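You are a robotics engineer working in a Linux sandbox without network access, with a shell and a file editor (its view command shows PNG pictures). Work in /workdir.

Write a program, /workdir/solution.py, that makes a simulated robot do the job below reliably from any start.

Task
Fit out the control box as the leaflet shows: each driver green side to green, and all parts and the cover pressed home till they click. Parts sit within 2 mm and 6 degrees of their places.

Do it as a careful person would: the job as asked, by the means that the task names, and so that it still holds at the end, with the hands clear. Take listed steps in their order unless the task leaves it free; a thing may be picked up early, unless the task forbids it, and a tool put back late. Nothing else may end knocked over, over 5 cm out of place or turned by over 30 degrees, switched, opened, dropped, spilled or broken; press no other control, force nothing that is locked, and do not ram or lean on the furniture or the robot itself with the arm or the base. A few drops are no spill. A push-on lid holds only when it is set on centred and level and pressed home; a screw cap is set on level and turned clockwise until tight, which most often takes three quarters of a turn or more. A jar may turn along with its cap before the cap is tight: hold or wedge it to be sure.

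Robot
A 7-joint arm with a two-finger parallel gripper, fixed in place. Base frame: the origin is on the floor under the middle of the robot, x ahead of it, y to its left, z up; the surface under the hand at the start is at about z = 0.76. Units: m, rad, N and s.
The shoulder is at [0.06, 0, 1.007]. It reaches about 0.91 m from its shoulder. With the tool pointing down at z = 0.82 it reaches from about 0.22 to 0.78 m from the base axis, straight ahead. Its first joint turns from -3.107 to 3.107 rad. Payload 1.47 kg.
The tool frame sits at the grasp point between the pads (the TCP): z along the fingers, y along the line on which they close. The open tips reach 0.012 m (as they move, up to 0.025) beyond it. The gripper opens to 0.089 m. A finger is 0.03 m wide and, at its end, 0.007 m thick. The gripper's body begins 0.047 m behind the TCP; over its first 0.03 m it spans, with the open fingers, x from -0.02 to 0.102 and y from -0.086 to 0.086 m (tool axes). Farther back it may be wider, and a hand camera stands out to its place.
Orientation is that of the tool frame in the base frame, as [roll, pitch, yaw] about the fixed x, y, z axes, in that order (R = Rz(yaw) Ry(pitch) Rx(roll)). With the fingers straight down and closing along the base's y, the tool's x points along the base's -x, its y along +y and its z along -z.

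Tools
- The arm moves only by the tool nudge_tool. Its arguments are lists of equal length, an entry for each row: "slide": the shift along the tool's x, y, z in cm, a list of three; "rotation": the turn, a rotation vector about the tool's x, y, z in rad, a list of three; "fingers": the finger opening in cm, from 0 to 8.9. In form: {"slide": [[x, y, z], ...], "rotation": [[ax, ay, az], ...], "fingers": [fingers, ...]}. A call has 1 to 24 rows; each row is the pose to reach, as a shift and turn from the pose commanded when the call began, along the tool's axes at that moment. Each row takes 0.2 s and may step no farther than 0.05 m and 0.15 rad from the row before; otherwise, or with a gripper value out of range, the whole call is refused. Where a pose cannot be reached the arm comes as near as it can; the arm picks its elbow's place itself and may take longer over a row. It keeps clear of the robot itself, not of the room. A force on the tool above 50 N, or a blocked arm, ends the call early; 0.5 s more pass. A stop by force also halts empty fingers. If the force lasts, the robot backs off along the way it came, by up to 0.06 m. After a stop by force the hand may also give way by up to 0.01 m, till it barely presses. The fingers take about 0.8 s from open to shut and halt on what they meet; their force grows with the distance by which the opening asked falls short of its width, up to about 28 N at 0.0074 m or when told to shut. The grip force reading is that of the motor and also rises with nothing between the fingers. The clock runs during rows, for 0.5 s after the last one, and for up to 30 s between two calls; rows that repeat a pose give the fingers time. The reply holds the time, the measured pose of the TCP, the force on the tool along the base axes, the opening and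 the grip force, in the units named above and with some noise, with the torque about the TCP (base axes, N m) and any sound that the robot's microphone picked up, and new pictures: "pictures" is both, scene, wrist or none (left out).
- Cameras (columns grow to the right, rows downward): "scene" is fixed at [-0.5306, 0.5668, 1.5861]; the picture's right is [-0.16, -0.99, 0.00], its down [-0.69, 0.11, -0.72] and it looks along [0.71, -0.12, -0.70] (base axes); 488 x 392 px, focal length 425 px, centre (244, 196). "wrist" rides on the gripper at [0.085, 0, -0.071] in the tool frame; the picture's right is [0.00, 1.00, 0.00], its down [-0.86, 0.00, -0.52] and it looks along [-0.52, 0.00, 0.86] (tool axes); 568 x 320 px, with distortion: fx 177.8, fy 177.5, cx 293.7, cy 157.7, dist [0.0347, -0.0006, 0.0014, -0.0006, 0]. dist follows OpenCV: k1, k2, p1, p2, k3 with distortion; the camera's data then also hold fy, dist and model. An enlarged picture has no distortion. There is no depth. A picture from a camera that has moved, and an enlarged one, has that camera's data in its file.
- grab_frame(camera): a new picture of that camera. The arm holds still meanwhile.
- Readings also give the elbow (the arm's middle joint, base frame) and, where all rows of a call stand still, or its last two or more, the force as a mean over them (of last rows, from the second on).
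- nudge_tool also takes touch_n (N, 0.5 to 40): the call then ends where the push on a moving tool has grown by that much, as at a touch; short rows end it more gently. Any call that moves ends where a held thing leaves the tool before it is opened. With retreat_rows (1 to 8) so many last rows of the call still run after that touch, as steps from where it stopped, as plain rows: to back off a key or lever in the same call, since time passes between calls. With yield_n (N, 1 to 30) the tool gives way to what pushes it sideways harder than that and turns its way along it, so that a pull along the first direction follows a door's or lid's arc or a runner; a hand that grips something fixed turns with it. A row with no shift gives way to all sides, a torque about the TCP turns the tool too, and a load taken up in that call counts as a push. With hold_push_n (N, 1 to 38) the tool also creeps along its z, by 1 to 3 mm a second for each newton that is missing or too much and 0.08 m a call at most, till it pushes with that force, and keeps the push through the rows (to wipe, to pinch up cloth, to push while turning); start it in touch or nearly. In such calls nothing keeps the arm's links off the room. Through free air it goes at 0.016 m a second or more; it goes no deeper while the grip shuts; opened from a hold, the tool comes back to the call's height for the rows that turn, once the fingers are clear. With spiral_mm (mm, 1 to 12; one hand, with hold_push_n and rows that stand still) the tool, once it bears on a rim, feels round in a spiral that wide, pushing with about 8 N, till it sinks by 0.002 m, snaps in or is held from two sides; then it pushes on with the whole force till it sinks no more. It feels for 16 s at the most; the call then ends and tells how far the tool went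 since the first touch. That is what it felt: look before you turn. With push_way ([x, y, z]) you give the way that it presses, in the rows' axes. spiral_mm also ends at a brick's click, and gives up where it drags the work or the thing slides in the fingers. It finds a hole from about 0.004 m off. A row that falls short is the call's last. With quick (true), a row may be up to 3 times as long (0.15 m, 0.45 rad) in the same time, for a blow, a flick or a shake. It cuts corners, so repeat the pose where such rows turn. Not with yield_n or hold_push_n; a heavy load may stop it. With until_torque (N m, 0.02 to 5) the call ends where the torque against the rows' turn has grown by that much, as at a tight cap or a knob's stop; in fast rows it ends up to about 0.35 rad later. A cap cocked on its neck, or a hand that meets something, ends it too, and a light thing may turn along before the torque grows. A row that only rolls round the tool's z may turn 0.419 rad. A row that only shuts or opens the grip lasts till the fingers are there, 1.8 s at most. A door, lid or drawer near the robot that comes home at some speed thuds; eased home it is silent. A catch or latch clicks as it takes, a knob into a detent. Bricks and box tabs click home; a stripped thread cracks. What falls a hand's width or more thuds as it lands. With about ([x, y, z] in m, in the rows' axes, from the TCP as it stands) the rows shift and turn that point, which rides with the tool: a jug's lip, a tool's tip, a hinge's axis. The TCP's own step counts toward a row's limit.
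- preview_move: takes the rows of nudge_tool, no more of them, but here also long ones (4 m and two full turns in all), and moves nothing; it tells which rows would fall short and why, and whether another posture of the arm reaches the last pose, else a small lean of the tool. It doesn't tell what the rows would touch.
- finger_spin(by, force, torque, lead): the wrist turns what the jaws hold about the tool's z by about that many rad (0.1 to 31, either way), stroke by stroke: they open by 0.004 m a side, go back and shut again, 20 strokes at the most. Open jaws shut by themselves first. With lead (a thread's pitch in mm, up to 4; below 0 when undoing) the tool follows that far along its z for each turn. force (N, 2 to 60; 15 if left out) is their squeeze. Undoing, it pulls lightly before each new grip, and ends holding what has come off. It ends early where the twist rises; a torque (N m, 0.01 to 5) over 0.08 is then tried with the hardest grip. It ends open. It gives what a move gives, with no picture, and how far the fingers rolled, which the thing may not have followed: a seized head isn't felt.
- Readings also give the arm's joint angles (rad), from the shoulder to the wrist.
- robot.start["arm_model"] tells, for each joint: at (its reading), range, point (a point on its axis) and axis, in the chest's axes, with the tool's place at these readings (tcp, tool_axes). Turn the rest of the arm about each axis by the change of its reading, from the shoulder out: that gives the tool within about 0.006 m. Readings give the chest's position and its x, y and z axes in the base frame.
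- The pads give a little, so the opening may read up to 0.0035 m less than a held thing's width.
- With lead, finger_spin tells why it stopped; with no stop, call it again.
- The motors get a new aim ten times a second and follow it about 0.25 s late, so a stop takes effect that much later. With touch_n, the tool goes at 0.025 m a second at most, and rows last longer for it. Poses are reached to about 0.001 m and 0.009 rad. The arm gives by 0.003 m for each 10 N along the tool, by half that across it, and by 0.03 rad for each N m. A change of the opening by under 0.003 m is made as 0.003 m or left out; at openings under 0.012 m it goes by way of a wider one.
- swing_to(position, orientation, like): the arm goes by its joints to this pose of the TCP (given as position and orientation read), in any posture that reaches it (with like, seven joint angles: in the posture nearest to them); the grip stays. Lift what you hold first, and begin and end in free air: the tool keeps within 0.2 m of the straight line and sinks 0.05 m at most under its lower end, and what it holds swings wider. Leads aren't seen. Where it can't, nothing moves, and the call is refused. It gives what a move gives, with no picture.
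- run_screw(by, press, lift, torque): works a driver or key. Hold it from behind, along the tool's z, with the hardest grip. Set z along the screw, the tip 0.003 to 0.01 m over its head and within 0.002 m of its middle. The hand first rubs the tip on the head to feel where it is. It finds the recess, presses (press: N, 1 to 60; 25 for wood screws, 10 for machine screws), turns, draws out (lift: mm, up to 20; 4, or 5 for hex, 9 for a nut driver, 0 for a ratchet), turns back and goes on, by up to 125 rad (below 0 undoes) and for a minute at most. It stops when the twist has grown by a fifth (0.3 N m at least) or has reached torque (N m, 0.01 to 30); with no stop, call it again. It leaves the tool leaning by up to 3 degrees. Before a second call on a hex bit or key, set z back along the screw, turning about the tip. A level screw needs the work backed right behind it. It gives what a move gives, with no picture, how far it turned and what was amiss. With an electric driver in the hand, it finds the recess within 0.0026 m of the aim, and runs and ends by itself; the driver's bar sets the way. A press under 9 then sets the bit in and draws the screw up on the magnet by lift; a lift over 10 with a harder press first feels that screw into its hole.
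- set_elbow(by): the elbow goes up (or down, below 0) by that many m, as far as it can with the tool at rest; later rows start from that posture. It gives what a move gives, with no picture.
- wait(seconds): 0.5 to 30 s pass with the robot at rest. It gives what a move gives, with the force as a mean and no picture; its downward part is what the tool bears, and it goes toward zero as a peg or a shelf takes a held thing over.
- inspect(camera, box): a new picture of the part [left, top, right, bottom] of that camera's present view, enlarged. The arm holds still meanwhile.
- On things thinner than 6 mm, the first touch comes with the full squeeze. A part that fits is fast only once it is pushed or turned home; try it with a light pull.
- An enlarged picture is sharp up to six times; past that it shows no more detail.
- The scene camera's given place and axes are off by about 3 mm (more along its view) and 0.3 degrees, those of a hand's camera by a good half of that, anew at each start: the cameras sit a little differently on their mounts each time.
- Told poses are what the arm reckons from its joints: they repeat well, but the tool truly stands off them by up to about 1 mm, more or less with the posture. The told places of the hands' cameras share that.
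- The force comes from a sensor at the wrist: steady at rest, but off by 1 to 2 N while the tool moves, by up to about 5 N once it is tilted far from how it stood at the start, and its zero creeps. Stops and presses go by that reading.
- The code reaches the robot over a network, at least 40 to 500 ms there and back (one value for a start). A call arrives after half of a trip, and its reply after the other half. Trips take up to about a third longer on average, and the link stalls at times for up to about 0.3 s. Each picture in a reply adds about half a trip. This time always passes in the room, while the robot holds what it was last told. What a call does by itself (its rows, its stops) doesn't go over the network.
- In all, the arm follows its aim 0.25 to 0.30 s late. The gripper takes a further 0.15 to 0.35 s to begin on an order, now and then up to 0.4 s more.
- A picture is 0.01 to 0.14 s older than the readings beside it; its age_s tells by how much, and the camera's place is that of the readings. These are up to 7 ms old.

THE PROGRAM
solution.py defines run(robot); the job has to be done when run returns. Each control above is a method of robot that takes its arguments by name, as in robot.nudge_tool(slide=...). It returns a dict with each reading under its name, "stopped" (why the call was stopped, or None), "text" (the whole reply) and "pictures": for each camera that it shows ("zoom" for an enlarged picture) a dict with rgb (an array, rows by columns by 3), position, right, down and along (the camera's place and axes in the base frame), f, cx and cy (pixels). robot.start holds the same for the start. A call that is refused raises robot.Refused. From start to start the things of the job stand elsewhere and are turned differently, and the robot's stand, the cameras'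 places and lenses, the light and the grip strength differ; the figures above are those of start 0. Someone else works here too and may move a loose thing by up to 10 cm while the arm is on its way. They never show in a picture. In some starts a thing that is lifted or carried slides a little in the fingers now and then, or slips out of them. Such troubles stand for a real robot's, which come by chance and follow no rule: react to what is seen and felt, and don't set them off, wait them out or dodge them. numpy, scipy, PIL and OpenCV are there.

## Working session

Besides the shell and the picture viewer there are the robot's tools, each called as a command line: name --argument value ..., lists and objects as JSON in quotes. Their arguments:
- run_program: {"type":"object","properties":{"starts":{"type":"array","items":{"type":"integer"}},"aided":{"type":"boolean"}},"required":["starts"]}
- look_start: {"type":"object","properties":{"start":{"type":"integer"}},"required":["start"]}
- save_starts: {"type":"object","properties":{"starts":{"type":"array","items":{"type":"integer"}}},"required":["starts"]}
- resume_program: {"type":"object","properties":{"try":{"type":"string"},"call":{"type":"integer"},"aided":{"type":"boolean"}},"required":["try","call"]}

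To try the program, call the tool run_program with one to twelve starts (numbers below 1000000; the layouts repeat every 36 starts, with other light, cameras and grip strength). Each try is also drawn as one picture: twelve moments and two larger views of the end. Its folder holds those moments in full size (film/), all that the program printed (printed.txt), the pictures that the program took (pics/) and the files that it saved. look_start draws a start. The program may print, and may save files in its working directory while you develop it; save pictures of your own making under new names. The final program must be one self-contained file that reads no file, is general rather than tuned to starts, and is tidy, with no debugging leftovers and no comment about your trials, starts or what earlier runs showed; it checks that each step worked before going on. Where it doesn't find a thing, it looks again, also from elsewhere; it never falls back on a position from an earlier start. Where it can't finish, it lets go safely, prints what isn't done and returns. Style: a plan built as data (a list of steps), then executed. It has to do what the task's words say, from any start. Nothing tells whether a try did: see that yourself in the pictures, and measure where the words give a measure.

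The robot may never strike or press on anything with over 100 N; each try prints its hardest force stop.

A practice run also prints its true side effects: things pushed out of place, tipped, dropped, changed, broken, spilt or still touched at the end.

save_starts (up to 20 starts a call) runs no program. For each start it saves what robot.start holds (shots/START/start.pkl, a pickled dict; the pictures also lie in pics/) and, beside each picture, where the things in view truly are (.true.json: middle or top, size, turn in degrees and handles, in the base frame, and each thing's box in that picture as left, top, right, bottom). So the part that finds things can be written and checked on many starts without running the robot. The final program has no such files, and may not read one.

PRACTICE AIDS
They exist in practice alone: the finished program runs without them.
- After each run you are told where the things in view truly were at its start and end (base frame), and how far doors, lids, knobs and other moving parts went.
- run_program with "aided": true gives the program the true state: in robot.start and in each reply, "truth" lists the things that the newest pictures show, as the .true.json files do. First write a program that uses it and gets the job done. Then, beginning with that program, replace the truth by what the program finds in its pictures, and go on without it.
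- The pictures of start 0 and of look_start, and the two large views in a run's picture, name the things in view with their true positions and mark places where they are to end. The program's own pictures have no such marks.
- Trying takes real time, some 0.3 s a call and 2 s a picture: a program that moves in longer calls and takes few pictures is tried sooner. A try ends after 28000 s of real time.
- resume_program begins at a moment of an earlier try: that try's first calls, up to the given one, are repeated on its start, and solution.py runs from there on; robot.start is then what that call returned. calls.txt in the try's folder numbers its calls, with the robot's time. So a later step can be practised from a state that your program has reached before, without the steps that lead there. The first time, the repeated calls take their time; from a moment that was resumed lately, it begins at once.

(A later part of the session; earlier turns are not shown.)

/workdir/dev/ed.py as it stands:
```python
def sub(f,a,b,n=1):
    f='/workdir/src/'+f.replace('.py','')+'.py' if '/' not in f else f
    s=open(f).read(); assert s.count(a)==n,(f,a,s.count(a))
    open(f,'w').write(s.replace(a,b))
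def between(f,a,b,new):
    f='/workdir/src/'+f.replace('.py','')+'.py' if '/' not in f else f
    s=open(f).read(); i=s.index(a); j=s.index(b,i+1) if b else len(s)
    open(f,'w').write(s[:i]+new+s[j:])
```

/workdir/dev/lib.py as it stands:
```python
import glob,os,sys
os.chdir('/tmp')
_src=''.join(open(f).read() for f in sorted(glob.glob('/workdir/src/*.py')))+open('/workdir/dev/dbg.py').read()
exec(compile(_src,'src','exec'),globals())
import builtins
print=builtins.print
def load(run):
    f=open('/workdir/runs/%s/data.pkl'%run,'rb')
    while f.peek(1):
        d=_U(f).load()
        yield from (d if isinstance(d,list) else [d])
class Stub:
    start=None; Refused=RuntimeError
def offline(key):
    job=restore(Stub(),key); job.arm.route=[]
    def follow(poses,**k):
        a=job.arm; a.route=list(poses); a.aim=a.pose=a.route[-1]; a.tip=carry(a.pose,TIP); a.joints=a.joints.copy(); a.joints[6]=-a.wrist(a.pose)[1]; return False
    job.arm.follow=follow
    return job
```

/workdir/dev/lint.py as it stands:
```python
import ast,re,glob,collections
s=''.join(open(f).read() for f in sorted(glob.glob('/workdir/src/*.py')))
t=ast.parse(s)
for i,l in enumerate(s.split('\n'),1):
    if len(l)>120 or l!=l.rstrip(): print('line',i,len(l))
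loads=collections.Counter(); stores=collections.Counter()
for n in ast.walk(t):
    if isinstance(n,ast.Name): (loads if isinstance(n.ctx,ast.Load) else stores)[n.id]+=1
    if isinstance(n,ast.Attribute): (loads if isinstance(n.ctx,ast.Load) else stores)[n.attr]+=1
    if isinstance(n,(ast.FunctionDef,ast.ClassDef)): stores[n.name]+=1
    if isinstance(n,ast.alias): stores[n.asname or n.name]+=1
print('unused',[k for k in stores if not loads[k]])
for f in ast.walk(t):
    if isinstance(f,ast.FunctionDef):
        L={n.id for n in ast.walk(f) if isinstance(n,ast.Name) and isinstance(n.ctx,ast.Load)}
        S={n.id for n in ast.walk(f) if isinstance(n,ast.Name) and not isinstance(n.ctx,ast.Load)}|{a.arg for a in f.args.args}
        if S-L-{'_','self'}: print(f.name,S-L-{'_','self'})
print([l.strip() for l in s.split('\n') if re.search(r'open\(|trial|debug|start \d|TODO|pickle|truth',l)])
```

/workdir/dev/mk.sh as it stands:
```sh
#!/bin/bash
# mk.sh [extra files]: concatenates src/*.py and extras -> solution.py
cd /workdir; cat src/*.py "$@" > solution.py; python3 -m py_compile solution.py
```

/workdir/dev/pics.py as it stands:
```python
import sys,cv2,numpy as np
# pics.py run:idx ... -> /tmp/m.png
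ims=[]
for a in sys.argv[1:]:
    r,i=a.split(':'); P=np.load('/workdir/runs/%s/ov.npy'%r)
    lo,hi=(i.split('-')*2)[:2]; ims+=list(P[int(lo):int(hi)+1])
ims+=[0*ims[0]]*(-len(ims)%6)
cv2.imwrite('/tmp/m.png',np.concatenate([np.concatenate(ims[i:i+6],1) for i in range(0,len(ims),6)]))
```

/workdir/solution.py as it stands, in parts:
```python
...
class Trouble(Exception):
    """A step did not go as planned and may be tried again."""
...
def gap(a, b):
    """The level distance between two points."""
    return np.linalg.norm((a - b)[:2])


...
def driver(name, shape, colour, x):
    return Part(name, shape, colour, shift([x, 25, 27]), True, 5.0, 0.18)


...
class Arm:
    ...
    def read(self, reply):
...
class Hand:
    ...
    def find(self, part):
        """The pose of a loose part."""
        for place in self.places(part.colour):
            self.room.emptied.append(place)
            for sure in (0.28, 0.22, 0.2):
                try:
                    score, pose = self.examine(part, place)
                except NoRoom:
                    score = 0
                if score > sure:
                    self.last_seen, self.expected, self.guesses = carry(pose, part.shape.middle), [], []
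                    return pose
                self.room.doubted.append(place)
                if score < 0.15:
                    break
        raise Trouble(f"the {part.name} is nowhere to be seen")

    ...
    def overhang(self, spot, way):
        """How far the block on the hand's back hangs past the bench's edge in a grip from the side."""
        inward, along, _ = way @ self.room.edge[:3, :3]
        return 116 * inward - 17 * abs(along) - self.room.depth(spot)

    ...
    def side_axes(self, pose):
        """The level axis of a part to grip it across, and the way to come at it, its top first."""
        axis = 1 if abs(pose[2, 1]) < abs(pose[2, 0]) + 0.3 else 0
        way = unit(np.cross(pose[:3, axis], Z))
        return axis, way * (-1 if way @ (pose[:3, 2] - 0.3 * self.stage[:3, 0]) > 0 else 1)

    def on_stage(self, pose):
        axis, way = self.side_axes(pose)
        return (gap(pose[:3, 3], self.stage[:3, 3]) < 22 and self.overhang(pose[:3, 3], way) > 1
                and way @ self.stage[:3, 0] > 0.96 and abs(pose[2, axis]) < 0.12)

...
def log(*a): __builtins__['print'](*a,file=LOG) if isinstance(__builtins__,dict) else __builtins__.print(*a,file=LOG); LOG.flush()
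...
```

```bash
cd /workdir && cut -c1-190 runs/065_start263/log.txt | sed -n 6,70p; sed -n 160,190p runs/065_start263/calls.txt | cut -c1-200
```

```text
>> bring the box within reach [t=41 call 26]
>> fit the X driver [t=41 call 26]
== ck 43249_26
  examine [714. -64. 768.] 0.37 [712. -71. 768.] tilt 102 head 89 err 0.4,0 pic 0
   grasp 1.7 tip [712. -68. 763.] z [ 0.    0.15 -0.99] cam -1.6 open 30/20 cov 0.79 strain 0.1 risk 0.0 0.0 0.0
   gripped w 20.3 held [ 1.4 -0.  18.9]
   weight 0.27
     MOVED fan cover [ 619. -142.  789.] -> [ 619. -151.  789.] call 46
  examine [ 525. -422.  767.] 0.51 [ 530. -421.  768.] tilt 102 head -163 err 0.5,0 pic 1
   gripped w 20.3 held [-6.9  0.  26.1]
  examine [ 539. -420.  771.] 0.54 [ 541. -419.  765.] tilt 0 head 16 err 0.6,0 pic 2
   grasp -3.0 tip [ 541. -419.  766.] z [-0.  0. -1.] cam 0.3 open 30/20 cov 0.90 strain 0.1 risk 0.0 0.0 0.0
   gripped w 20.3 held [-0.  -0.  25.4]
   weight 0.02
   held 0.50 d [ 0.1  0.  -0.4] [-0.3 -0.  -0.1] tilt 0.3/0 err [ 0. -0. -0.] pic 3
   box True 0.54 d [ 0.  -0.4  0.4] [-0.   0.  -0.1]
   box True 0.50 d [ 0.1 -0.1 -0.4] [-0.  0.  0.]
   held 0.38 d [-0.1  0.1 -0.2] [ 0.1 -0.1 -0.1] tilt 0.2/0 err [-0.  0. -0.] pic 4
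   held 0.36 d [-0.   0.  -0.1] [ 0.3 -0.1 -0. ] tilt 0.1/0 err [-0.  0. -0.] pic 5
   rim d [0.8 0.1 0.9]
   press (True, np.float64(5.6)) z0 793.6 0.6@5 1.0@6 1.5@9 3.1@13 3.3@15 3.5@17 6.2@15 side 3
   press (False, np.float64(0.7)) z0 803.4 0.1@4 0.2@8 0.4@10 0.6@15 0.6@19 0.6@22 0.7@26 0.7@29 0.8@33 0.8@36 side 3
   sits True share 0.89 sup 0.42 [-1.  1. -1.] pic 6
>> fit the Y driver [t=237 call 118]
== ck 43249_118
  examine [474. 360. 768.] 0.42 [477. 366. 768.] tilt 102 head -108 err 0.2,0 pic 7
   grasp 1.9 tip [473. 357. 761.] z [ 0.  0. -1.] cam 1.3 open 30/20 cov 0.88 strain 0.0 risk 0.0 0.5 0.0
   shove 5.2 tip [449. 375. 765.] z [ 0.08  0.29 -0.96] cam -1.8 open 9 [ 56. -15.   0.] risk 0.0 0.0 0.0
   SHOVE [477. 366. 768.] -> [528. 346. 767.] z [ 0.07  0.28 -0.96]
  examine [528. 346. 767.] 0.44 [525. 346. 768.] tilt 102 head -119 err 0.4,0 pic 8
   grasp 2.3 tip [523. 344. 761.] z [ 0.  0. -1.] cam -1.7 open 36/26 cov 0.91 strain 0.4 risk 0.0 0.0 0.0
   gripped w 20.3 held [-2.2 -0.8 17.9]
   weight 0.30
  examine [ 525. -422.  767.] 0.43 [ 529. -420.  768.] tilt 102 head -147 err 0.6,0 pic 9
     early touch 11.7 [-2.7 -1.7 -1.2]
>>   the fingers came down on something [t=373 call 167]
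== ck 43249_172
  examine [ 525. -423.  767.] 0.40 [ 529. -421.  768.] tilt 102 head -147 err 0.9,0 pic 10
     early touch 8.1 [-2.9 -0.4 -0.4]
>>   the fingers came down on something [t=412 call 184]
== ck 43249_189
  examine [ 525. -424.  766.] 0.45 [ 529. -421.  768.] tilt 102 head -147 err 0.8,0 pic 11
     early touch 8.6 [-1.8 -1.3 -0.6]
>>   the fingers came down on something [t=450 call 201]
== ck 43249_206
  examine [ 525. -424.  767.] 0.42 [ 529. -421.  768.] tilt 102 head -147 err 0.7,0 pic 12
     early touch 14.0 [-2.  -1.5 -0.3]
>>   the fingers came down on something [t=488 call 218]
  overhang [575. 640. 891.] None
  overhang [800.  67. 859.] ([0.8, 0.057, 0.847], None)
   survey
stage [ 526. -360.  760.] head 0.45 edge [440.   0. 760.] cover [ 618. -151.  760.] box [586.  58. 760.] mount [-1.5  1.9 -2.3]
== ck 43249_248
  examine [ 525. -424.  767.] 0.45 [ 529. -420.  768.] tilt 102 head -147 err 0.8,0 pic 13
   grasp 0.6 tip [ 527. -422.  761.] z [ 0.  0. -1.] cam 0.6 open 30/20 cov 0.91 strain 0.1 risk 0.0 0.0 0.0
   gripped w 20.3 held [ 2.9 -0.  17.9]
   weight 0.20
  examine [ 521. -362.  767.] 0.55 [ 525. -361.  768.] tilt 102 head -155 err 0.2,0 pic 14
   gripped w 20.3 held [-6.5 -0.  26.2]
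  examine [ 536. -360.  771.] 0.46 [ 537. -360.  765.] tilt 0 head 24 err 0.9,0 pic 15
   grasp -1.0 tip [ 537. -360.  766.] z [ 0. -0. -1.] cam 0.4 open 30/20 cov 0.90 strain 0.1 risk 0.0 0.0 0.0
   gripped w 20.3 held [-0.1 -0.  25.3]
   weight -0.07
   held 0.48 d [-0.2 -0.  -0.2] [ 0.  -0.  -0.2] tilt 0.2/0 err [ 0.  0. -1.] pic 16
   box True 0.46 d [ 0.1 -0.3  0.1] [-0.  0. -0.]
160 353.3 s nudge_tool
161 353.6 s inspect
162 361.3 s nudge_tool
163 363.4 s nudge_tool
164 367.1 s nudge_tool
165 368.7 s nudge_tool
166 371.2 s nudge_tool
167 372.7 s nudge_tool
168 374.1 s nudge_tool
169 377.8 s nudge_tool
170 379.0 s set_elbow
171 380.7 s nudge_tool
172 382.6 s nudge_tool
173 386.9 s nudge_tool
174 387.2 s inspect
175 387.6 s inspect
176 388.1 s inspect
177 391.2 s nudge_tool
178 391.5 s inspect
179 399.6 s nudge_tool
180 401.7 s nudge_tool
181 405.5 s nudge_tool
182 407.2 s nudge_tool
183 410.0 s nudge_tool
184 411.5 s nudge_tool
185 412.9 s nudge_tool
186 416.6 s nudge_tool
187 417.7 s set_elbow
188 419.4 s nudge_tool
189 421.3 s nudge_tool
190 425.6 s nudge_tool
```

```bash
cd /workdir && cut -c1-190 runs/065_start259/log.txt | sed -n '/fit the bed relay/,$p'; python3 dev/pics.py 065_start259:53-62 065_start263:5-12
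```

```text
>> fit the bed relay [t=1373 call 702]
== ck 93324_702
  examine [588.  60. 768.] 0.52 [594.  71. 768.] tilt 90 head -120 err 0.8,0 pic 53
   grasp 0.9 tip [587.  60. 761.] z [ 0.  0. -1.] cam 1.0 open 32/22 cov 0.86 strain 0.1 risk 0.0 0.0 0.0
   gripped w 22.4 held [12.5  0.  18.2]
   weight 0.34
  examine [ 517. -444.  768.] 0.66 [ 526. -441.  767.] tilt 90 head -163 err 1.1,0 pic 54
   gripped w 22.4 held [-5.   0.  32.8]
   held 0.06 d [-0.2  0.1 -0.7] [ 0. -0. -0.] tilt 0.1/1 err [13. -4. -1.] pic 55
   box True 0.35 d [-0.8 -0.2  0.1] [ 0. -0. -0.]
   box True 0.33 d [-0.  0.  0.] [ 0. -0. -0.]
   held 0.08 d [-0.1 -0.2 -0. ] [-0.1  0.   0.1] tilt 0.2/1 err [12. -4. -1.] pic 56
   held 0.10 d [0.1 0.2 0. ] [ 0.1 -0.1 -0.1] tilt 0.0/1 err [13. -4. -1.] pic 57
   rim d [-2.   0.1  1.8]
   press (False, np.float64(0.0)) z0 795.0 1.3@1 1.4@8 1.3@11 1.3@15 1.3@18 1.3@23 side 3
   held 0.08 d [-0.2  0.3 -0.6] [ 0.1  0.  -0.1] tilt 0.3/1 err [15. -5.  0.] pic 58
>>   the pins missed the socket [t=1486 call 760]
     early touch 15.7 [ 0.2 -0.1  0. ]
   put_aside
== ck 93324_767
  examine [ 533. -440.  775.] 0.45 [ 521. -436.  765.] tilt 2 head 167 err 1.4,2 pic 59
   grasp -1.1 tip [ 520. -436.  766.] z [-0. -0. -1.] cam -0.2 open 32/22 cov 1.00 strain 0.0 risk 0.0 0.0 0.0
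   gripped w 22.4 held [-0.2 -0.1 24.5]
   weight 0.40
   held 0.22 d [-0.2 -0.3 -0.2] [-0.   0.1 -0.1] tilt 0.2/0 err [ 1. -1.  1.] pic 60
   box True 0.37 d [-0.3 -0.2  0.1] [ 0. -0.  0.]
   box True 0.37 d [ 0.1 -0.1  0.3] [ 0.  -0.   0.1]
   held 0.13 d [-0.   0.1 -0. ] [ 0.1  0.  -0.1] tilt 0.3/0 err [ 2. -0.  2.] pic 61
   held 0.18 d [-0.   0.  -0.1] [-0.1  0.   0.1] tilt 0.4/1 err [ 1. -1.  2.] pic 62
   rim d [ 0.1  0.1 -0.3]
   press (True, np.float64(5.9)) z0 794.4 0.3@3 0.9@7 1.1@9 1.4@12 2.8@14 3.2@17 3.5@20 6.2@18 side 3
   press (False, np.float64(0.2)) z0 811.4 0.0@3 -0.0@8 -0.0@10 0.1@15 -0.0@18 -0.0@23 0.1@26 0.1@30 0.1@33 0.2@37 side 3
   sits True share 0.97 sup 0.50 [-1.  0. -1.] pic 63
>> put on the cover [t=1590 call 822]
== ck 93324_822
  located [ 535. -278.  760.] tilt 0 head 84 ([0.535, -0.276, 0.789], 84.0) sup 0.50 pic 64
   gripped w 39.9 held [-0.6  0.2 68.2]
     carried up to 131 cpu 0.7
   held 0.23 d [ 0.1 -0.2  0.3] [-0.2 -0.1  0.1]  pic 65
   box True 0.14 d [ 0.9  0.3 -0.3] [ 0.  -0.  -0.1]
   held 0.26 d [ 0.2  0.2 -0.2] [ 0.2 -0.3 -0.1]  pic 66
   press (True, np.float64(1.3)) z0 820.9 0.2@3 0.3@6 0.4@11 1.4@12 1.5@16 1.5@19 1.5@24 1.5@27 1.5@31 1.5@34 side 3
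>> take the hand away [t=1647 call 854]
== ck 93324_854
>> END cpu 162 rss 373 [(-1, -1), (-1, -1), (-1, -1)] [t=1648 call 855]
```

View /tmp/m.png

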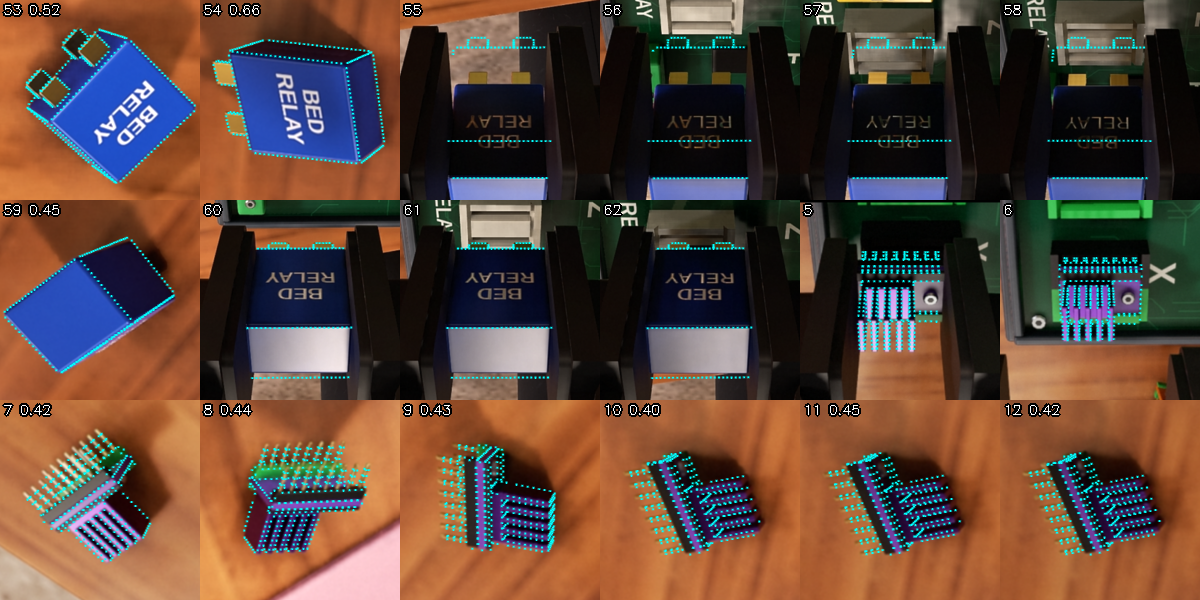

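```bash
cd /workdir && python3 - <<'EOF'
exec(open('/workdir/dev/ed.py').read())
sub('f_hand','''        raise Trouble(f"the {part.name} is nowhere to be seen")''','''        self.room.stale = True
        raise Trouble(f"the {part.name} is nowhere to be seen")''')
sub('f_hand','''        axis, way = self.side_axes(pose)
        return (gap(pose[:3, 3], self.stage[:3, 3]) < 22 and self.overhang(pose[:3, 3], way) > 1
''','''        """Whether a part lies so that it can be gripped from the side, with more to spare once grips have failed."""
        (axis, way), spare = self.side_axes(pose), min(1 + 2 * len(self.failed), 5)
        return (gap(pose[:3, 3], self.stage[:3, 3]) < 22 and self.overhang(pose[:3, 3], way) > spare
''')
EOF
python3 dev/lint.py; bash dev/mk.sh && cp solution.py old/clean_066.py && diff old/clean_065.py solution.py; rm -rf runs/065*/pics
cat > dev/t3.py <<'EOF'
exec(open('/workdir/dev/lib.py').read())
import re
# overhang margins of parts that were laid on the stage
for r in sorted(glob.glob('/workdir/runs/06[145]_*/log.txt')):
    tx=open(r).read(); m=re.search(r'fit the X driver[^\n]*\n== ck (\S+)',tx); job=offline(m.group(1)); h=job.hand
    o=[]
    for d in load(r.split('/')[3]):
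        if d.get('kind')=='pose':
            p=d['result'][1]
            if gap(p[:3,3],h.stage[:3,3])<6 and abs(p[2,2])<.7 and d['result'][0]>.28:
                o.append(round(h.overhang(p[:3,3],h.side_axes(p)[1]))); h.on_stage(p)
    print(r.split('/')[3],'%.1f'%h.overhang(h.stage[:3,3],h.stage[:3,0]),o,flush=True)
EOF
timeout 500 python3 dev/t3.py
```

```text
unused ['run', '__init__', '_']
[]
1512a1513
>         self.room.stale = True
1731,1732c1732,1734
<         axis, way = self.side_axes(pose)
<         return (gap(pose[:3, 3], self.stage[:3, 3]) < 22 and self.overhang(pose[:3, 3], way) > 1
---
>         """Whether a part lies so that it can be gripped from the side, with more to spare once grips have failed."""
>         (axis, way), spare = self.side_axes(pose), min(1 + 2 * len(self.failed), 5)
>         return (gap(pose[:3, 3], self.stage[:3, 3]) < 22 and self.overhang(pose[:3, 3], way) > spare
061_start219 19.8 [20, 20, 20, 15, 20, 20, 19, 19]
061_start222 19.8 [20, 20, 21, 19, 20, 19, 20, 19]
061_start232 19.8 [22, 27, 20, 20, 17, 20, 19]
061_start236 11.1 [12, 12, 11]
061_start238 19.8 [20, 21, 21, 20, 19, 19, 20]
061_start240 19.8 [19, 19, 19, 27, 19, 19, 19, 20]
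064_start255 19.8 [19, 19, 20, 21, 20, 19, 19, 19]
064_start258 19.8 [21, 21, 20, 21, 18, 19, 20, 19]
064_start268 19.8 [21, 21, 21, 20, 19, 20, 20]
064_start272 11.1 [11, 9, 10, 12, 15, 15, 16, 16, 16, 15]
064_start274 19.8 [19, 19, 20, 21, 19, 21, 19]
064_start276 19.8 [19, 20, 21, 20, 19, 21, 20]
065_start253 19.8 [21, 20, 20, 19, 20, 19, 20]
065_start259 19.8 [21, 19, 20, 20, 19, 19, 19, 20]
065_start263 19.8 [20, 3, 3, 3, 3, 3]
065_start266 19.8 [20, 21, 20, 20, 20, 19, 20, 20]
065_start272 11.1 [12, 11, 12, 10, 11, 27, 10, 11]
065_start276 19.8 [19, 22, 20, 20, 20, 21, 30, 20]
```

```bash
cd /workdir && python3 - <<'EOF'
exec(open('/workdir/dev/ed.py').read())
sub('f_hand','''        """Whether a part lies so that it can be gripped from the side, with more to spare once grips have failed."""
        (axis, way), spare = self.side_axes(pose), min(1 + 2 * len(self.failed), 5)
        return (gap(pose[:3, 3], self.stage[:3, 3]) < 22 and self.overhang(pose[:3, 3], way) > spare
''','''        """Whether a part lies so that it can be gripped from the side."""
        axis, way = self.side_axes(pose)
        return (gap(pose[:3, 3], self.stage[:3, 3]) < 22 and self.overhang(pose[:3, 3], way) > 5
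''')
EOF
python3 dev/lint.py; bash dev/mk.sh && cp solution.py old/clean_066.py && diff old/clean_065.py solution.py; tail -5 solution.py; md5sum solution.py
```

```text
unused ['run', '__init__', '_']
[]
1512a1513
>         self.room.stale = True
1730a1732
>         """Whether a part lies so that it can be gripped from the side."""
1732c1734
<         return (gap(pose[:3, 3], self.stage[:3, 3]) < 22 and self.overhang(pose[:3, 3], way) > 1
---
>         return (gap(pose[:3, 3], self.stage[:3, 3]) < 22 and self.overhang(pose[:3, 3], way) > 5
        else:
            succeeds(job.withdraw, robot, 2)
            print("Not done:", "; ".join(left.name for left in PLAN[index:-1]))
            return
    print("The control box is fitted out and closed.")
965899312fb976fcf1d6194414ebf5c9  solution.py
```

run_program --starts '[31,32,33,34,35]'

```text
start 31: the program ran to its end; ended at 1366 s after 680 calls; force stops 0; side effects: none; picture: runs/066_start31/film.png
truly, at the start (base frame, m): control box middle [0.674, -0.045, 0.774], turned -87.0 degrees; motor driver middle [0.742, 0.065, 0.767], turned -8.0 degrees; motor driver middle [0.738, 0.133, 0.767], turned 20.0 degrees; motor driver middle [0.767, 0.163, 0.77], turned 173.0 degrees; extruder driver middle [0.575, -0.044, 0.767], turned -94.0 degrees; ten-amp fuse middle [0.712, -0.172, 0.762], turned -35.0 degrees; twenty-amp fuse middle [0.58, 0.055, 0.762], turned -23.0 degrees; bed relay middle [0.532, 0.155, 0.768], turned -147.0 degrees; fan cover middle [0.678, -0.365, 0.789], turned 92.0 degrees; antistatic holder middle [0.642, 0.14, 0.766], turned -90.0 degrees; driver board middle [0.809, 0.138, 0.764], turned -79.0 degrees; flux brush middle [0.765, -0.06, 0.769], turned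 -90.0 degrees; lithium cell middle [0.798, 0.019, 0.769], turned -85.0 degrees
truly, at the end (base frame, m): control box middle [0.674, -0.045, 0.774], turned -87.0 degrees; motor driver middle [0.698, -0.028, 0.792], turned -87.0 degrees; motor driver middle [0.697, 0.002, 0.792], turned -87.0 degrees; motor driver middle [0.7, -0.058, 0.792], turned -87.0 degrees; extruder driver middle [0.702, -0.088, 0.792], turned -86.0 degrees; ten-amp fuse middle [0.651, -0.001, 0.79], turned -87.0 degrees; bed relay middle [0.654, -0.062, 0.797], turned 93.0 degrees; fan cover middle [0.674, -0.045, 0.806], turned 93.0 degrees; flux brush middle [0.765, -0.06, 0.769], turned -90.0 degrees; test cradle clamp middle [0.85, -0.093, 0.847], turned to 105.0 degrees (shut 0.0, open 105.0); lithium cell middle [0.798, 0.019, 0.769], turned -85.0 degrees; lithium cell middle [0.861, 0.009, 0.769], turned -85.0 degrees; antistatic holder middle [0.646, 0.141, 0.766], turned -91.0 degrees; test cradle middle [0.855, -0.16, 0.776], turned -90.0 degrees; driver board middle [0.809, 0.138, 0.764], turned -79.0 degrees; black test lead middle [0.912, -0.099, 0.775]
truly, parts that move: test cradle clamp turns from 0 (shut) to 105 (open) degrees: 105 at the start, 105 to 105 on the way, 105 at the end; soldering station power switch turns from -12 (shut) to 12 (open) degrees: -12 at the start, -12 to -12 on the way, -12 at the end; soldering station heat dial turns from 0 (shut) to 180 (open) degrees: 0 at the start, 0 to 0 on the way, 0 at the end
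look the bench over
bring the box within reach
fit the X driver
fit the Y driver
fit the Z driver
fit the extruder driver
  the fingers don't hold it as they should
fit the 10 A fuse
fit the 20 A fuse
fit the bed relay
put on the cover
take the hand away
The control box is fitted out and closed.

start 32: the program ran to its end; ended at 1625 s after 815 calls; force stops 0; side effects: none; picture: runs/066_start32/film.png
truly, at the start (base frame, m): control box middle [0.582, -0.051, 0.774], turned -16.0 degrees; motor driver middle [0.682, 0.111, 0.767], turned -106.0 degrees; motor driver middle [0.493, 0.091, 0.767], turned 29.0 degrees; motor driver middle [0.652, -0.164, 0.767], turned -177.0 degrees; extruder driver middle [0.495, 0.197, 0.767], turned -124.0 degrees; ten-amp fuse middle [0.604, 0.231, 0.766], turned 85.0 degrees; twenty-amp fuse middle [0.58, -0.186, 0.762], turned -24.0 degrees; bed relay middle [0.675, 0.059, 0.768], turned 119.0 degrees; fan cover middle [0.613, -0.302, 0.789], turned -160.0 degrees; flux brush middle [0.715, -0.06, 0.769], turned -90.0 degrees; test cradle clamp middle [0.8, -0.093, 0.847], turned to 105.0 degrees (shut 0.0, open 105.0); antistatic holder middle [0.592, 0.14, 0.766], turned -90.0 degrees; lithium cell middle [0.748, 0.019, 0.769], turned -85.0 degrees; sensor board middle [0.735, -0.31, 0.764], turned -85.0 degrees
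truly, at the end (base frame, m): control box middle [0.582, -0.051, 0.774], turned -16.0 degrees; motor driver middle [0.574, -0.023, 0.792], turned -16.0 degrees; motor driver middle [0.546, -0.014, 0.792], turned -16.0 degrees; motor driver middle [0.603, -0.031, 0.792], turned -16.0 degrees; extruder driver middle [0.632, -0.039, 0.792], turned -16.0 degrees; ten-amp fuse middle [0.533, -0.059, 0.79], turned -16.0 degrees; fan cover middle [0.582, -0.051, 0.806], turned -16.0 degrees; flux brush middle [0.715, -0.06, 0.769], turned -90.0 degrees; test cradle clamp middle [0.8, -0.093, 0.847], turned to 105.0 degrees (shut 0.0, open 105.0); lithium cell middle [0.748, 0.019, 0.769], turned -85.0 degrees; antistatic holder middle [0.592, 0.14, 0.766], turned -90.0 degrees; lithium cell middle [0.811, 0.009, 0.769], turned -85.0 degrees; test cradle middle [0.805, -0.16, 0.776], turned -90.0 degrees; driver board middle [0.755, 0.14, 0.764], turned -82.0 degrees; black banana plug middle [0.843, -0.14, 0.793], turned -90.0 degrees; red banana plug middle [0.843, -0.18, 0.793], turned -90.0 degrees
truly, parts that move: test cradle clamp turns from 0 (shut) to 105 (open) degrees: 105 at the start, 105 to 105 on the way, 105 at the end; soldering station power switch turns from -12 (shut) to 12 (open) degrees: -12 at the start, -12 to -12 on the way, -12 at the end; soldering station heat dial turns from 0 (shut) to 180 (open) degrees: 0 at the start, 0 to 0 on the way, 0 at the end; heat gun trigger slides from 0 (shut) to 8 (open) mm: -0 at the start, -0 to -0 on the way, -0 at the end
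look the bench over
bring the box within reach
fit the X driver
fit the Y driver
fit the Z driver
  the fingers don't hold it as they should
fit the extruder driver
  the fingers don't hold it as they should
fit the 10 A fuse
  stopped in row 18: the held thing left the tool
fit the 20 A fuse
fit the bed relay
put on the cover
  stopped in row 6: the held thing left the tool
take the hand away
The control box is fitted out and closed.

start 33: the program ran to its end; ended at 6166 s after 3381 calls; force stops 1, the hardest at 50 N; side effects: flux brush tipped; cb ten on the floor; flux brush was pushed out of place; picture: runs/066_start33/film.png
truly, at the start (base frame, m): control box middle [0.7, -0.068, 0.774], turned -74.0 degrees; motor driver middle [0.816, 0.082, 0.767], turned 154.0 degrees; motor driver middle [0.589, -0.164, 0.767], turned 46.0 degrees; motor driver middle [0.59, 0.14, 0.767], turned 128.0 degrees; extruder driver middle [0.693, 0.191, 0.772], turned 61.0 degrees; ten-amp fuse middle [0.746, 0.219, 0.767], turned -83.0 degrees; twenty-amp fuse middle [0.635, 0.048, 0.762], turned 172.0 degrees; bed relay middle [0.594, 0.034, 0.768], turned 55.0 degrees; fan cover middle [0.655, -0.318, 0.789], turned -84.0 degrees
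truly, at the end (base frame, m): control box middle [0.7, -0.068, 0.774], turned -73.0 degrees; motor driver middle [0.711, -0.018, 0.792], turned -73.0 degrees; motor driver middle [0.72, -0.047, 0.792], turned -73.0 degrees; motor driver middle [0.728, -0.076, 0.792], turned -73.0 degrees; extruder driver middle [0.737, -0.104, 0.792], turned -73.0 degrees; twenty-amp fuse middle [0.635, 0.048, 0.762], turned 172.0 degrees; bed relay middle [0.594, 0.034, 0.768], turned 55.0 degrees; fan cover middle [0.652, -0.309, 0.789], turned -90.0 degrees; flux brush middle [0.791, -0.06, 0.765], turned -89.0 degrees; test cradle clamp middle [0.9, -0.093, 0.847], turned to 105.0 degrees (shut 0.0, open 105.0); lithium cell middle [0.848, 0.019, 0.769], turned -85.0 degrees; antistatic holder middle [0.715, 0.167, 0.766], turned -83.0 degrees; lithium cell middle [0.911, 0.009, 0.769], turned -85.0 degrees; test cradle middle [0.905, -0.16, 0.776], turned -90.0 degrees; driver board middle [0.855, 0.14, 0.764], turned -82.0 degrees; black test lead middle [0.962, -0.099, 0.775]
truly, parts that move: test cradle clamp turns from 0 (shut) to 105 (open) degrees: 105 at the start, 105 to 105 on the way, 105 at the end; soldering station power switch turns from -12 (shut) to 12 (open) degrees: -12 at the start, -12 to -12 on the way, -12 at the end; soldering station heat dial turns from 0 (shut) to 180 (open) degrees: 0 at the start, 0 to 0 on the way, 0 at the end; bench power supply volts dial turns from 0 (shut) to 270 (open) degrees: 0 at the start, 0 to 0 on the way, 0 at the end; bench power supply power switch turns from -12 (shut) to 12 (open) degrees: -12 at the start, -12 to -12 on the way, -12 at the end
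look the bench over
bring the box within reach
fit the X driver
fit the Y driver
fit the Z driver
  the fingers don't hold it as they should
fit the extruder driver
  stopped in row 12: the held thing left the tool
  out of reach
fit the 10 A fuse
  out of reach
  the 10 A fuse is nowhere to be seen
  the 10 A fuse is nowhere to be seen
  the 10 A fuse is nowhere to be seen
  the 10 A fuse is nowhere to be seen
  the 10 A fuse is nowhere to be seen
  the 10 A fuse is nowhere to be seen
  the 10 A fuse is nowhere to be seen
  the 10 A fuse is nowhere to be seen
  the 10 A fuse is nowhere to be seen
  the 10 A fuse is nowhere to be seen
  the 10 A fuse is nowhere to be seen
  the 10 A fuse is nowhere to be seen
  the 10 A fuse is nowhere to be seen
  the 10 A fuse is nowhere to be seen
  the 10 A fuse is nowhere to be seen
  the 10 A fuse is nowhere to be seen
  the 10 A fuse is nowhere to be seen
  the 10 A fuse is nowhere to be seen
  the 10 A fuse is nowhere to be seen
Not done: fit the 10 A fuse; fit the 20 A fuse; fit the bed relay; put on the cover

start 34: the program ran to its end; ended at 1750 s after 835 calls; force stops 1, the hardest at 50 N; side effects: none; picture: runs/066_start34/film.png
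truly, at the start (base frame, m): control box middle [0.628, -0.129, 0.774], turned 83.0 degrees; motor driver middle [0.689, 0.009, 0.767], turned 27.0 degrees; motor driver middle [0.483, 0.059, 0.767], turned 169.0 degrees; motor driver middle [0.643, 0.044, 0.77], turned -14.0 degrees; extruder driver middle [0.512, 0.165, 0.767], turned -91.0 degrees; ten-amp fuse middle [0.488, -0.033, 0.762], turned 67.0 degrees; twenty-amp fuse middle [0.53, -0.076, 0.762], turned -63.0 degrees; bed relay middle [0.683, 0.113, 0.768], turned -120.0 degrees; fan cover middle [0.607, -0.38, 0.789], turned 57.0 degrees; control box leaflet middle [0.583, 0.427, 0.893], turned -84.0 degrees; antistatic holder middle [0.592, 0.09, 0.766], turned -90.0 degrees
truly, at the end (base frame, m): control box middle [0.628, -0.129, 0.774], turned 83.0 degrees; motor driver middle [0.598, -0.171, 0.792], turned 83.0 degrees; motor driver middle [0.605, -0.111, 0.792], turned 83.0 degrees; motor driver middle [0.602, -0.141, 0.792], turned 83.0 degrees; extruder driver middle [0.609, -0.081, 0.792], turned 83.0 degrees; ten-amp fuse middle [0.644, -0.176, 0.79], turned 83.0 degrees; twenty-amp fuse middle [0.647, -0.148, 0.79], turned 83.0 degrees; bed relay middle [0.651, -0.116, 0.797], turned -97.0 degrees; fan cover middle [0.628, -0.129, 0.806], turned 83.0 degrees; flux brush middle [0.715, -0.11, 0.769], turned -90.0 degrees; test cradle clamp middle [0.8, -0.143, 0.847], turned to 105.0 degrees (shut 0.0, open 105.0); lithium cell middle [0.748, -0.031, 0.769], turned -85.0 degrees; test cradle middle [0.805, -0.21, 0.776], turned -90.0 degrees; lithium cell middle [0.811, -0.041, 0.769], turned -85.0 degrees; black banana plug middle [0.843, -0.19, 0.793], turned -90.0 degrees;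 red banana plug middle [0.843, -0.23, 0.793], turned -90.0 degrees
truly, parts that move: test cradle clamp turns from 0 (shut) to 105 (open) degrees: 105 at the start, 105 to 105 on the way, 105 at the end; soldering station power switch turns from -12 (shut) to 12 (open) degrees: -12 at the start, -12 to -12 on the way, -12 at the end; reflow hot plate power switch turns from -12 (shut) to 12 (open) degrees: -12 at the start, -12 to -12 on the way, -12 at the end; soldering station heat dial turns from 0 (shut) to 180 (open) degrees: 0 at the start, 0 to 0 on the way, 0 at the end
look the bench over
bring the box within reach
fit the X driver
fit the Y driver
fit the Z driver
fit the extruder driver
  stopped in row 16: the held thing left the tool
  stopped in row 4: the held thing left the tool
fit the 10 A fuse
fit the 20 A fuse
  stopped in row 8: the held thing left the tool
fit the bed relay
put on the cover
take the hand away
The control box is fitted out and closed.

start 35: the program ran to its end; ended at 52 s after 36 calls; force stops 0; side effects: none; picture: runs/066_start35/film.png
truly, at the start (base frame, m): control box middle [0.761, -0.056, 0.774], turned -94.0 degrees; motor driver middle [0.634, 0.044, 0.767], turned 139.0 degrees; motor driver middle [0.634, 0.122, 0.767], turned 75.0 degrees; motor driver middle [0.698, 0.059, 0.768], turned 160.0 degrees; extruder driver middle [0.688, 0.169, 0.768], turned -175.0 degrees; ten-amp fuse middle [0.707, -0.15, 0.762], turned 84.0 degrees; twenty-amp fuse middle [0.76, -0.173, 0.762], turned -32.0 degrees; bed relay middle [0.66, -0.069, 0.768], turned -123.0 degrees; fan cover middle [0.736, -0.32, 0.789], turned 136.0 degrees
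truly, at the end (base frame, m): control box middle [0.761, -0.056, 0.774], turned -94.0 degrees; motor driver middle [0.634, 0.044, 0.767], turned 139.0 degrees; motor driver middle [0.634, 0.122, 0.767], turned 75.0 degrees; motor driver middle [0.698, 0.059, 0.768], turned 160.0 degrees; extruder driver middle [0.688, 0.169, 0.768], turned -175.0 degrees; ten-amp fuse middle [0.707, -0.15, 0.762], turned 84.0 degrees; twenty-amp fuse middle [0.76, -0.173, 0.762], turned -32.0 degrees; bed relay middle [0.66, -0.069, 0.768], turned -123.0 degrees; fan cover middle [0.736, -0.32, 0.789], turned 136.0 degrees; flux brush middle [0.865, -0.06, 0.769], turned -90.0 degrees; test cradle clamp middle [0.95, -0.093, 0.847], turned to 105.0 degrees (shut 0.0, open 105.0); antistatic holder middle [0.754, 0.139, 0.766], turned -87.0 degrees; lithium cell middle [0.898, 0.019, 0.769], turned -85.0 degrees; lithium cell middle [0.961, 0.009, 0.769], turned -85.0 degrees; driver board middle [0.905, 0.14, 0.764], turned -82.0 degrees; test cradle middle [0.955, -0.16, 0.776], turned -90.0 degrees
truly, parts that move: test cradle clamp turns from 0 (shut) to 105 (open) degrees: 105 at the start, 105 to 105 on the way, 105 at the end; soldering station power switch turns from -12 (shut) to 12 (open) degrees: -12 at the start, -12 to -12 on the way, -12 at the end
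look the bench over
bring the box within reach
  the fingers have no room
  the fingers have no room
  the fingers have no room
Not done: bring the box within reach; fit the X driver; fit the Y driver; fit the Z driver; fit the extruder driver; fit the 10 A fuse; fit the 20 A fuse; fit the bed relay; put on the cover
```

View /workdir/runs/066_start33/film.png

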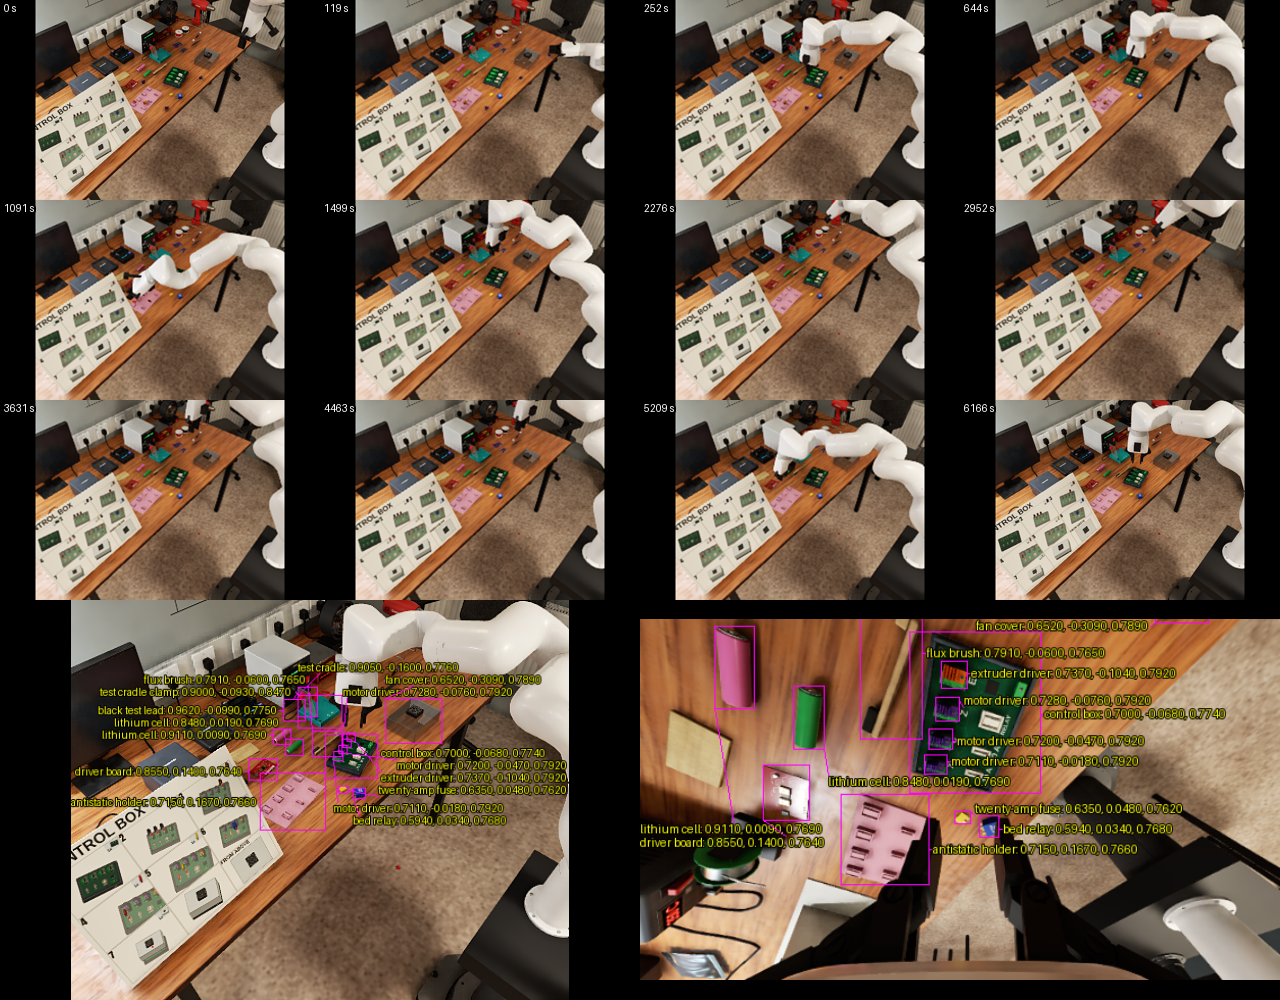

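```bash
cd /workdir; cat dev/zp.py; ls runs/066_start33; ls runs/066_start33/pics | wc -l; cat runs/066_start33/printed.txt | head -20; awk 'NR%40==1' runs/066_start33/calls.txt | head -30
```

```text
import sys,cv2,json,glob,numpy as np
# zp.py run t0 t1 [stride] -> /tmp/m.png : the program's own pictures between two robot times
run,t0,t1=sys.argv[1],float(sys.argv[2]),float(sys.argv[3]); st=int(sys.argv[4]) if len(sys.argv)>4 else 1
T={int(l.split()[0]):float(l.split()[1]) for l in open('/workdir/runs/%s/calls.txt'%run)}
ims=[]
for f in sorted(glob.glob('/workdir/runs/%s/pics/*zoom.png'%run),key=lambda f:int(f.split('/')[-1].split('_')[0])):
    n=int(f.split('/')[-1].split('_')[0]); t=T.get(n-1,-1)
    if t0<=t<=t1:
        im=cv2.resize(cv2.imread(f),(256,144),interpolation=cv2.INTER_AREA)
        for c,w in (((0,0,0),3),((255,255,255),1)): cv2.putText(im,'%d %.0fs'%(n,t),(3,13),0,0.42,c,w)
        ims.append(im)
ims=ims[::st][:48]; ims+=[0*ims[0]]*(-len(ims)%6)
cv2.imwrite('/tmp/m.png',np.concatenate([np.concatenate(ims[i:i+6],1) for i in range(0,len(ims),6)]))
calls.txt
film
film.png
pics
printed.txt
solution.py
3644
look the bench over
bring the box within reach
fit the X driver
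fit the Y driver
fit the Z driver
  the fingers don't hold it as they should
fit the extruder driver
  stopped in row 12: the held thing left the tool
  out of reach
fit the 10 A fuse
  out of reach
  the 10 A fuse is nowhere to be seen
  the 10 A fuse is nowhere to be seen
  the 10 A fuse is nowhere to be seen
  the 10 A fuse is nowhere to be seen
  the 10 A fuse is nowhere to be seen
  the 10 A fuse is nowhere to be seen
  the 10 A fuse is nowhere to be seen
  the 10 A fuse is nowhere to be seen
  the 10 A fuse is nowhere to be seen
1 2.2 s nudge_tool
41 72.6 s nudge_tool
81 176.5 s nudge_tool
121 242.6 s nudge_tool
161 334.4 s nudge_tool
201 434.9 s nudge_tool
241 491.2 s nudge_tool
281 585.9 s set_elbow
321 690.7 s nudge_tool
361 753.3 s nudge_tool
401 832.3 s nudge_tool
441 927.4 s nudge_tool
481 1015.3 s nudge_tool
521 1074.6 s inspect
561 1176.3 s nudge_tool
601 1233.6 s inspect
641 1311.7 s inspect
681 1371.0 s inspect
721 1434.6 s inspect
761 1508.6 s nudge_tool
801 1579.5 s inspect
841 1645.8 s inspect
881 1709.7 s inspect
921 1790.3 s nudge_tool
961 1853.4 s nudge_tool
1001 1916.3 s inspect
1041 1975.3 s inspect
1081 2064.2 s inspect
1121 2132.6 s inspect
1161 2202.1 s inspect
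```

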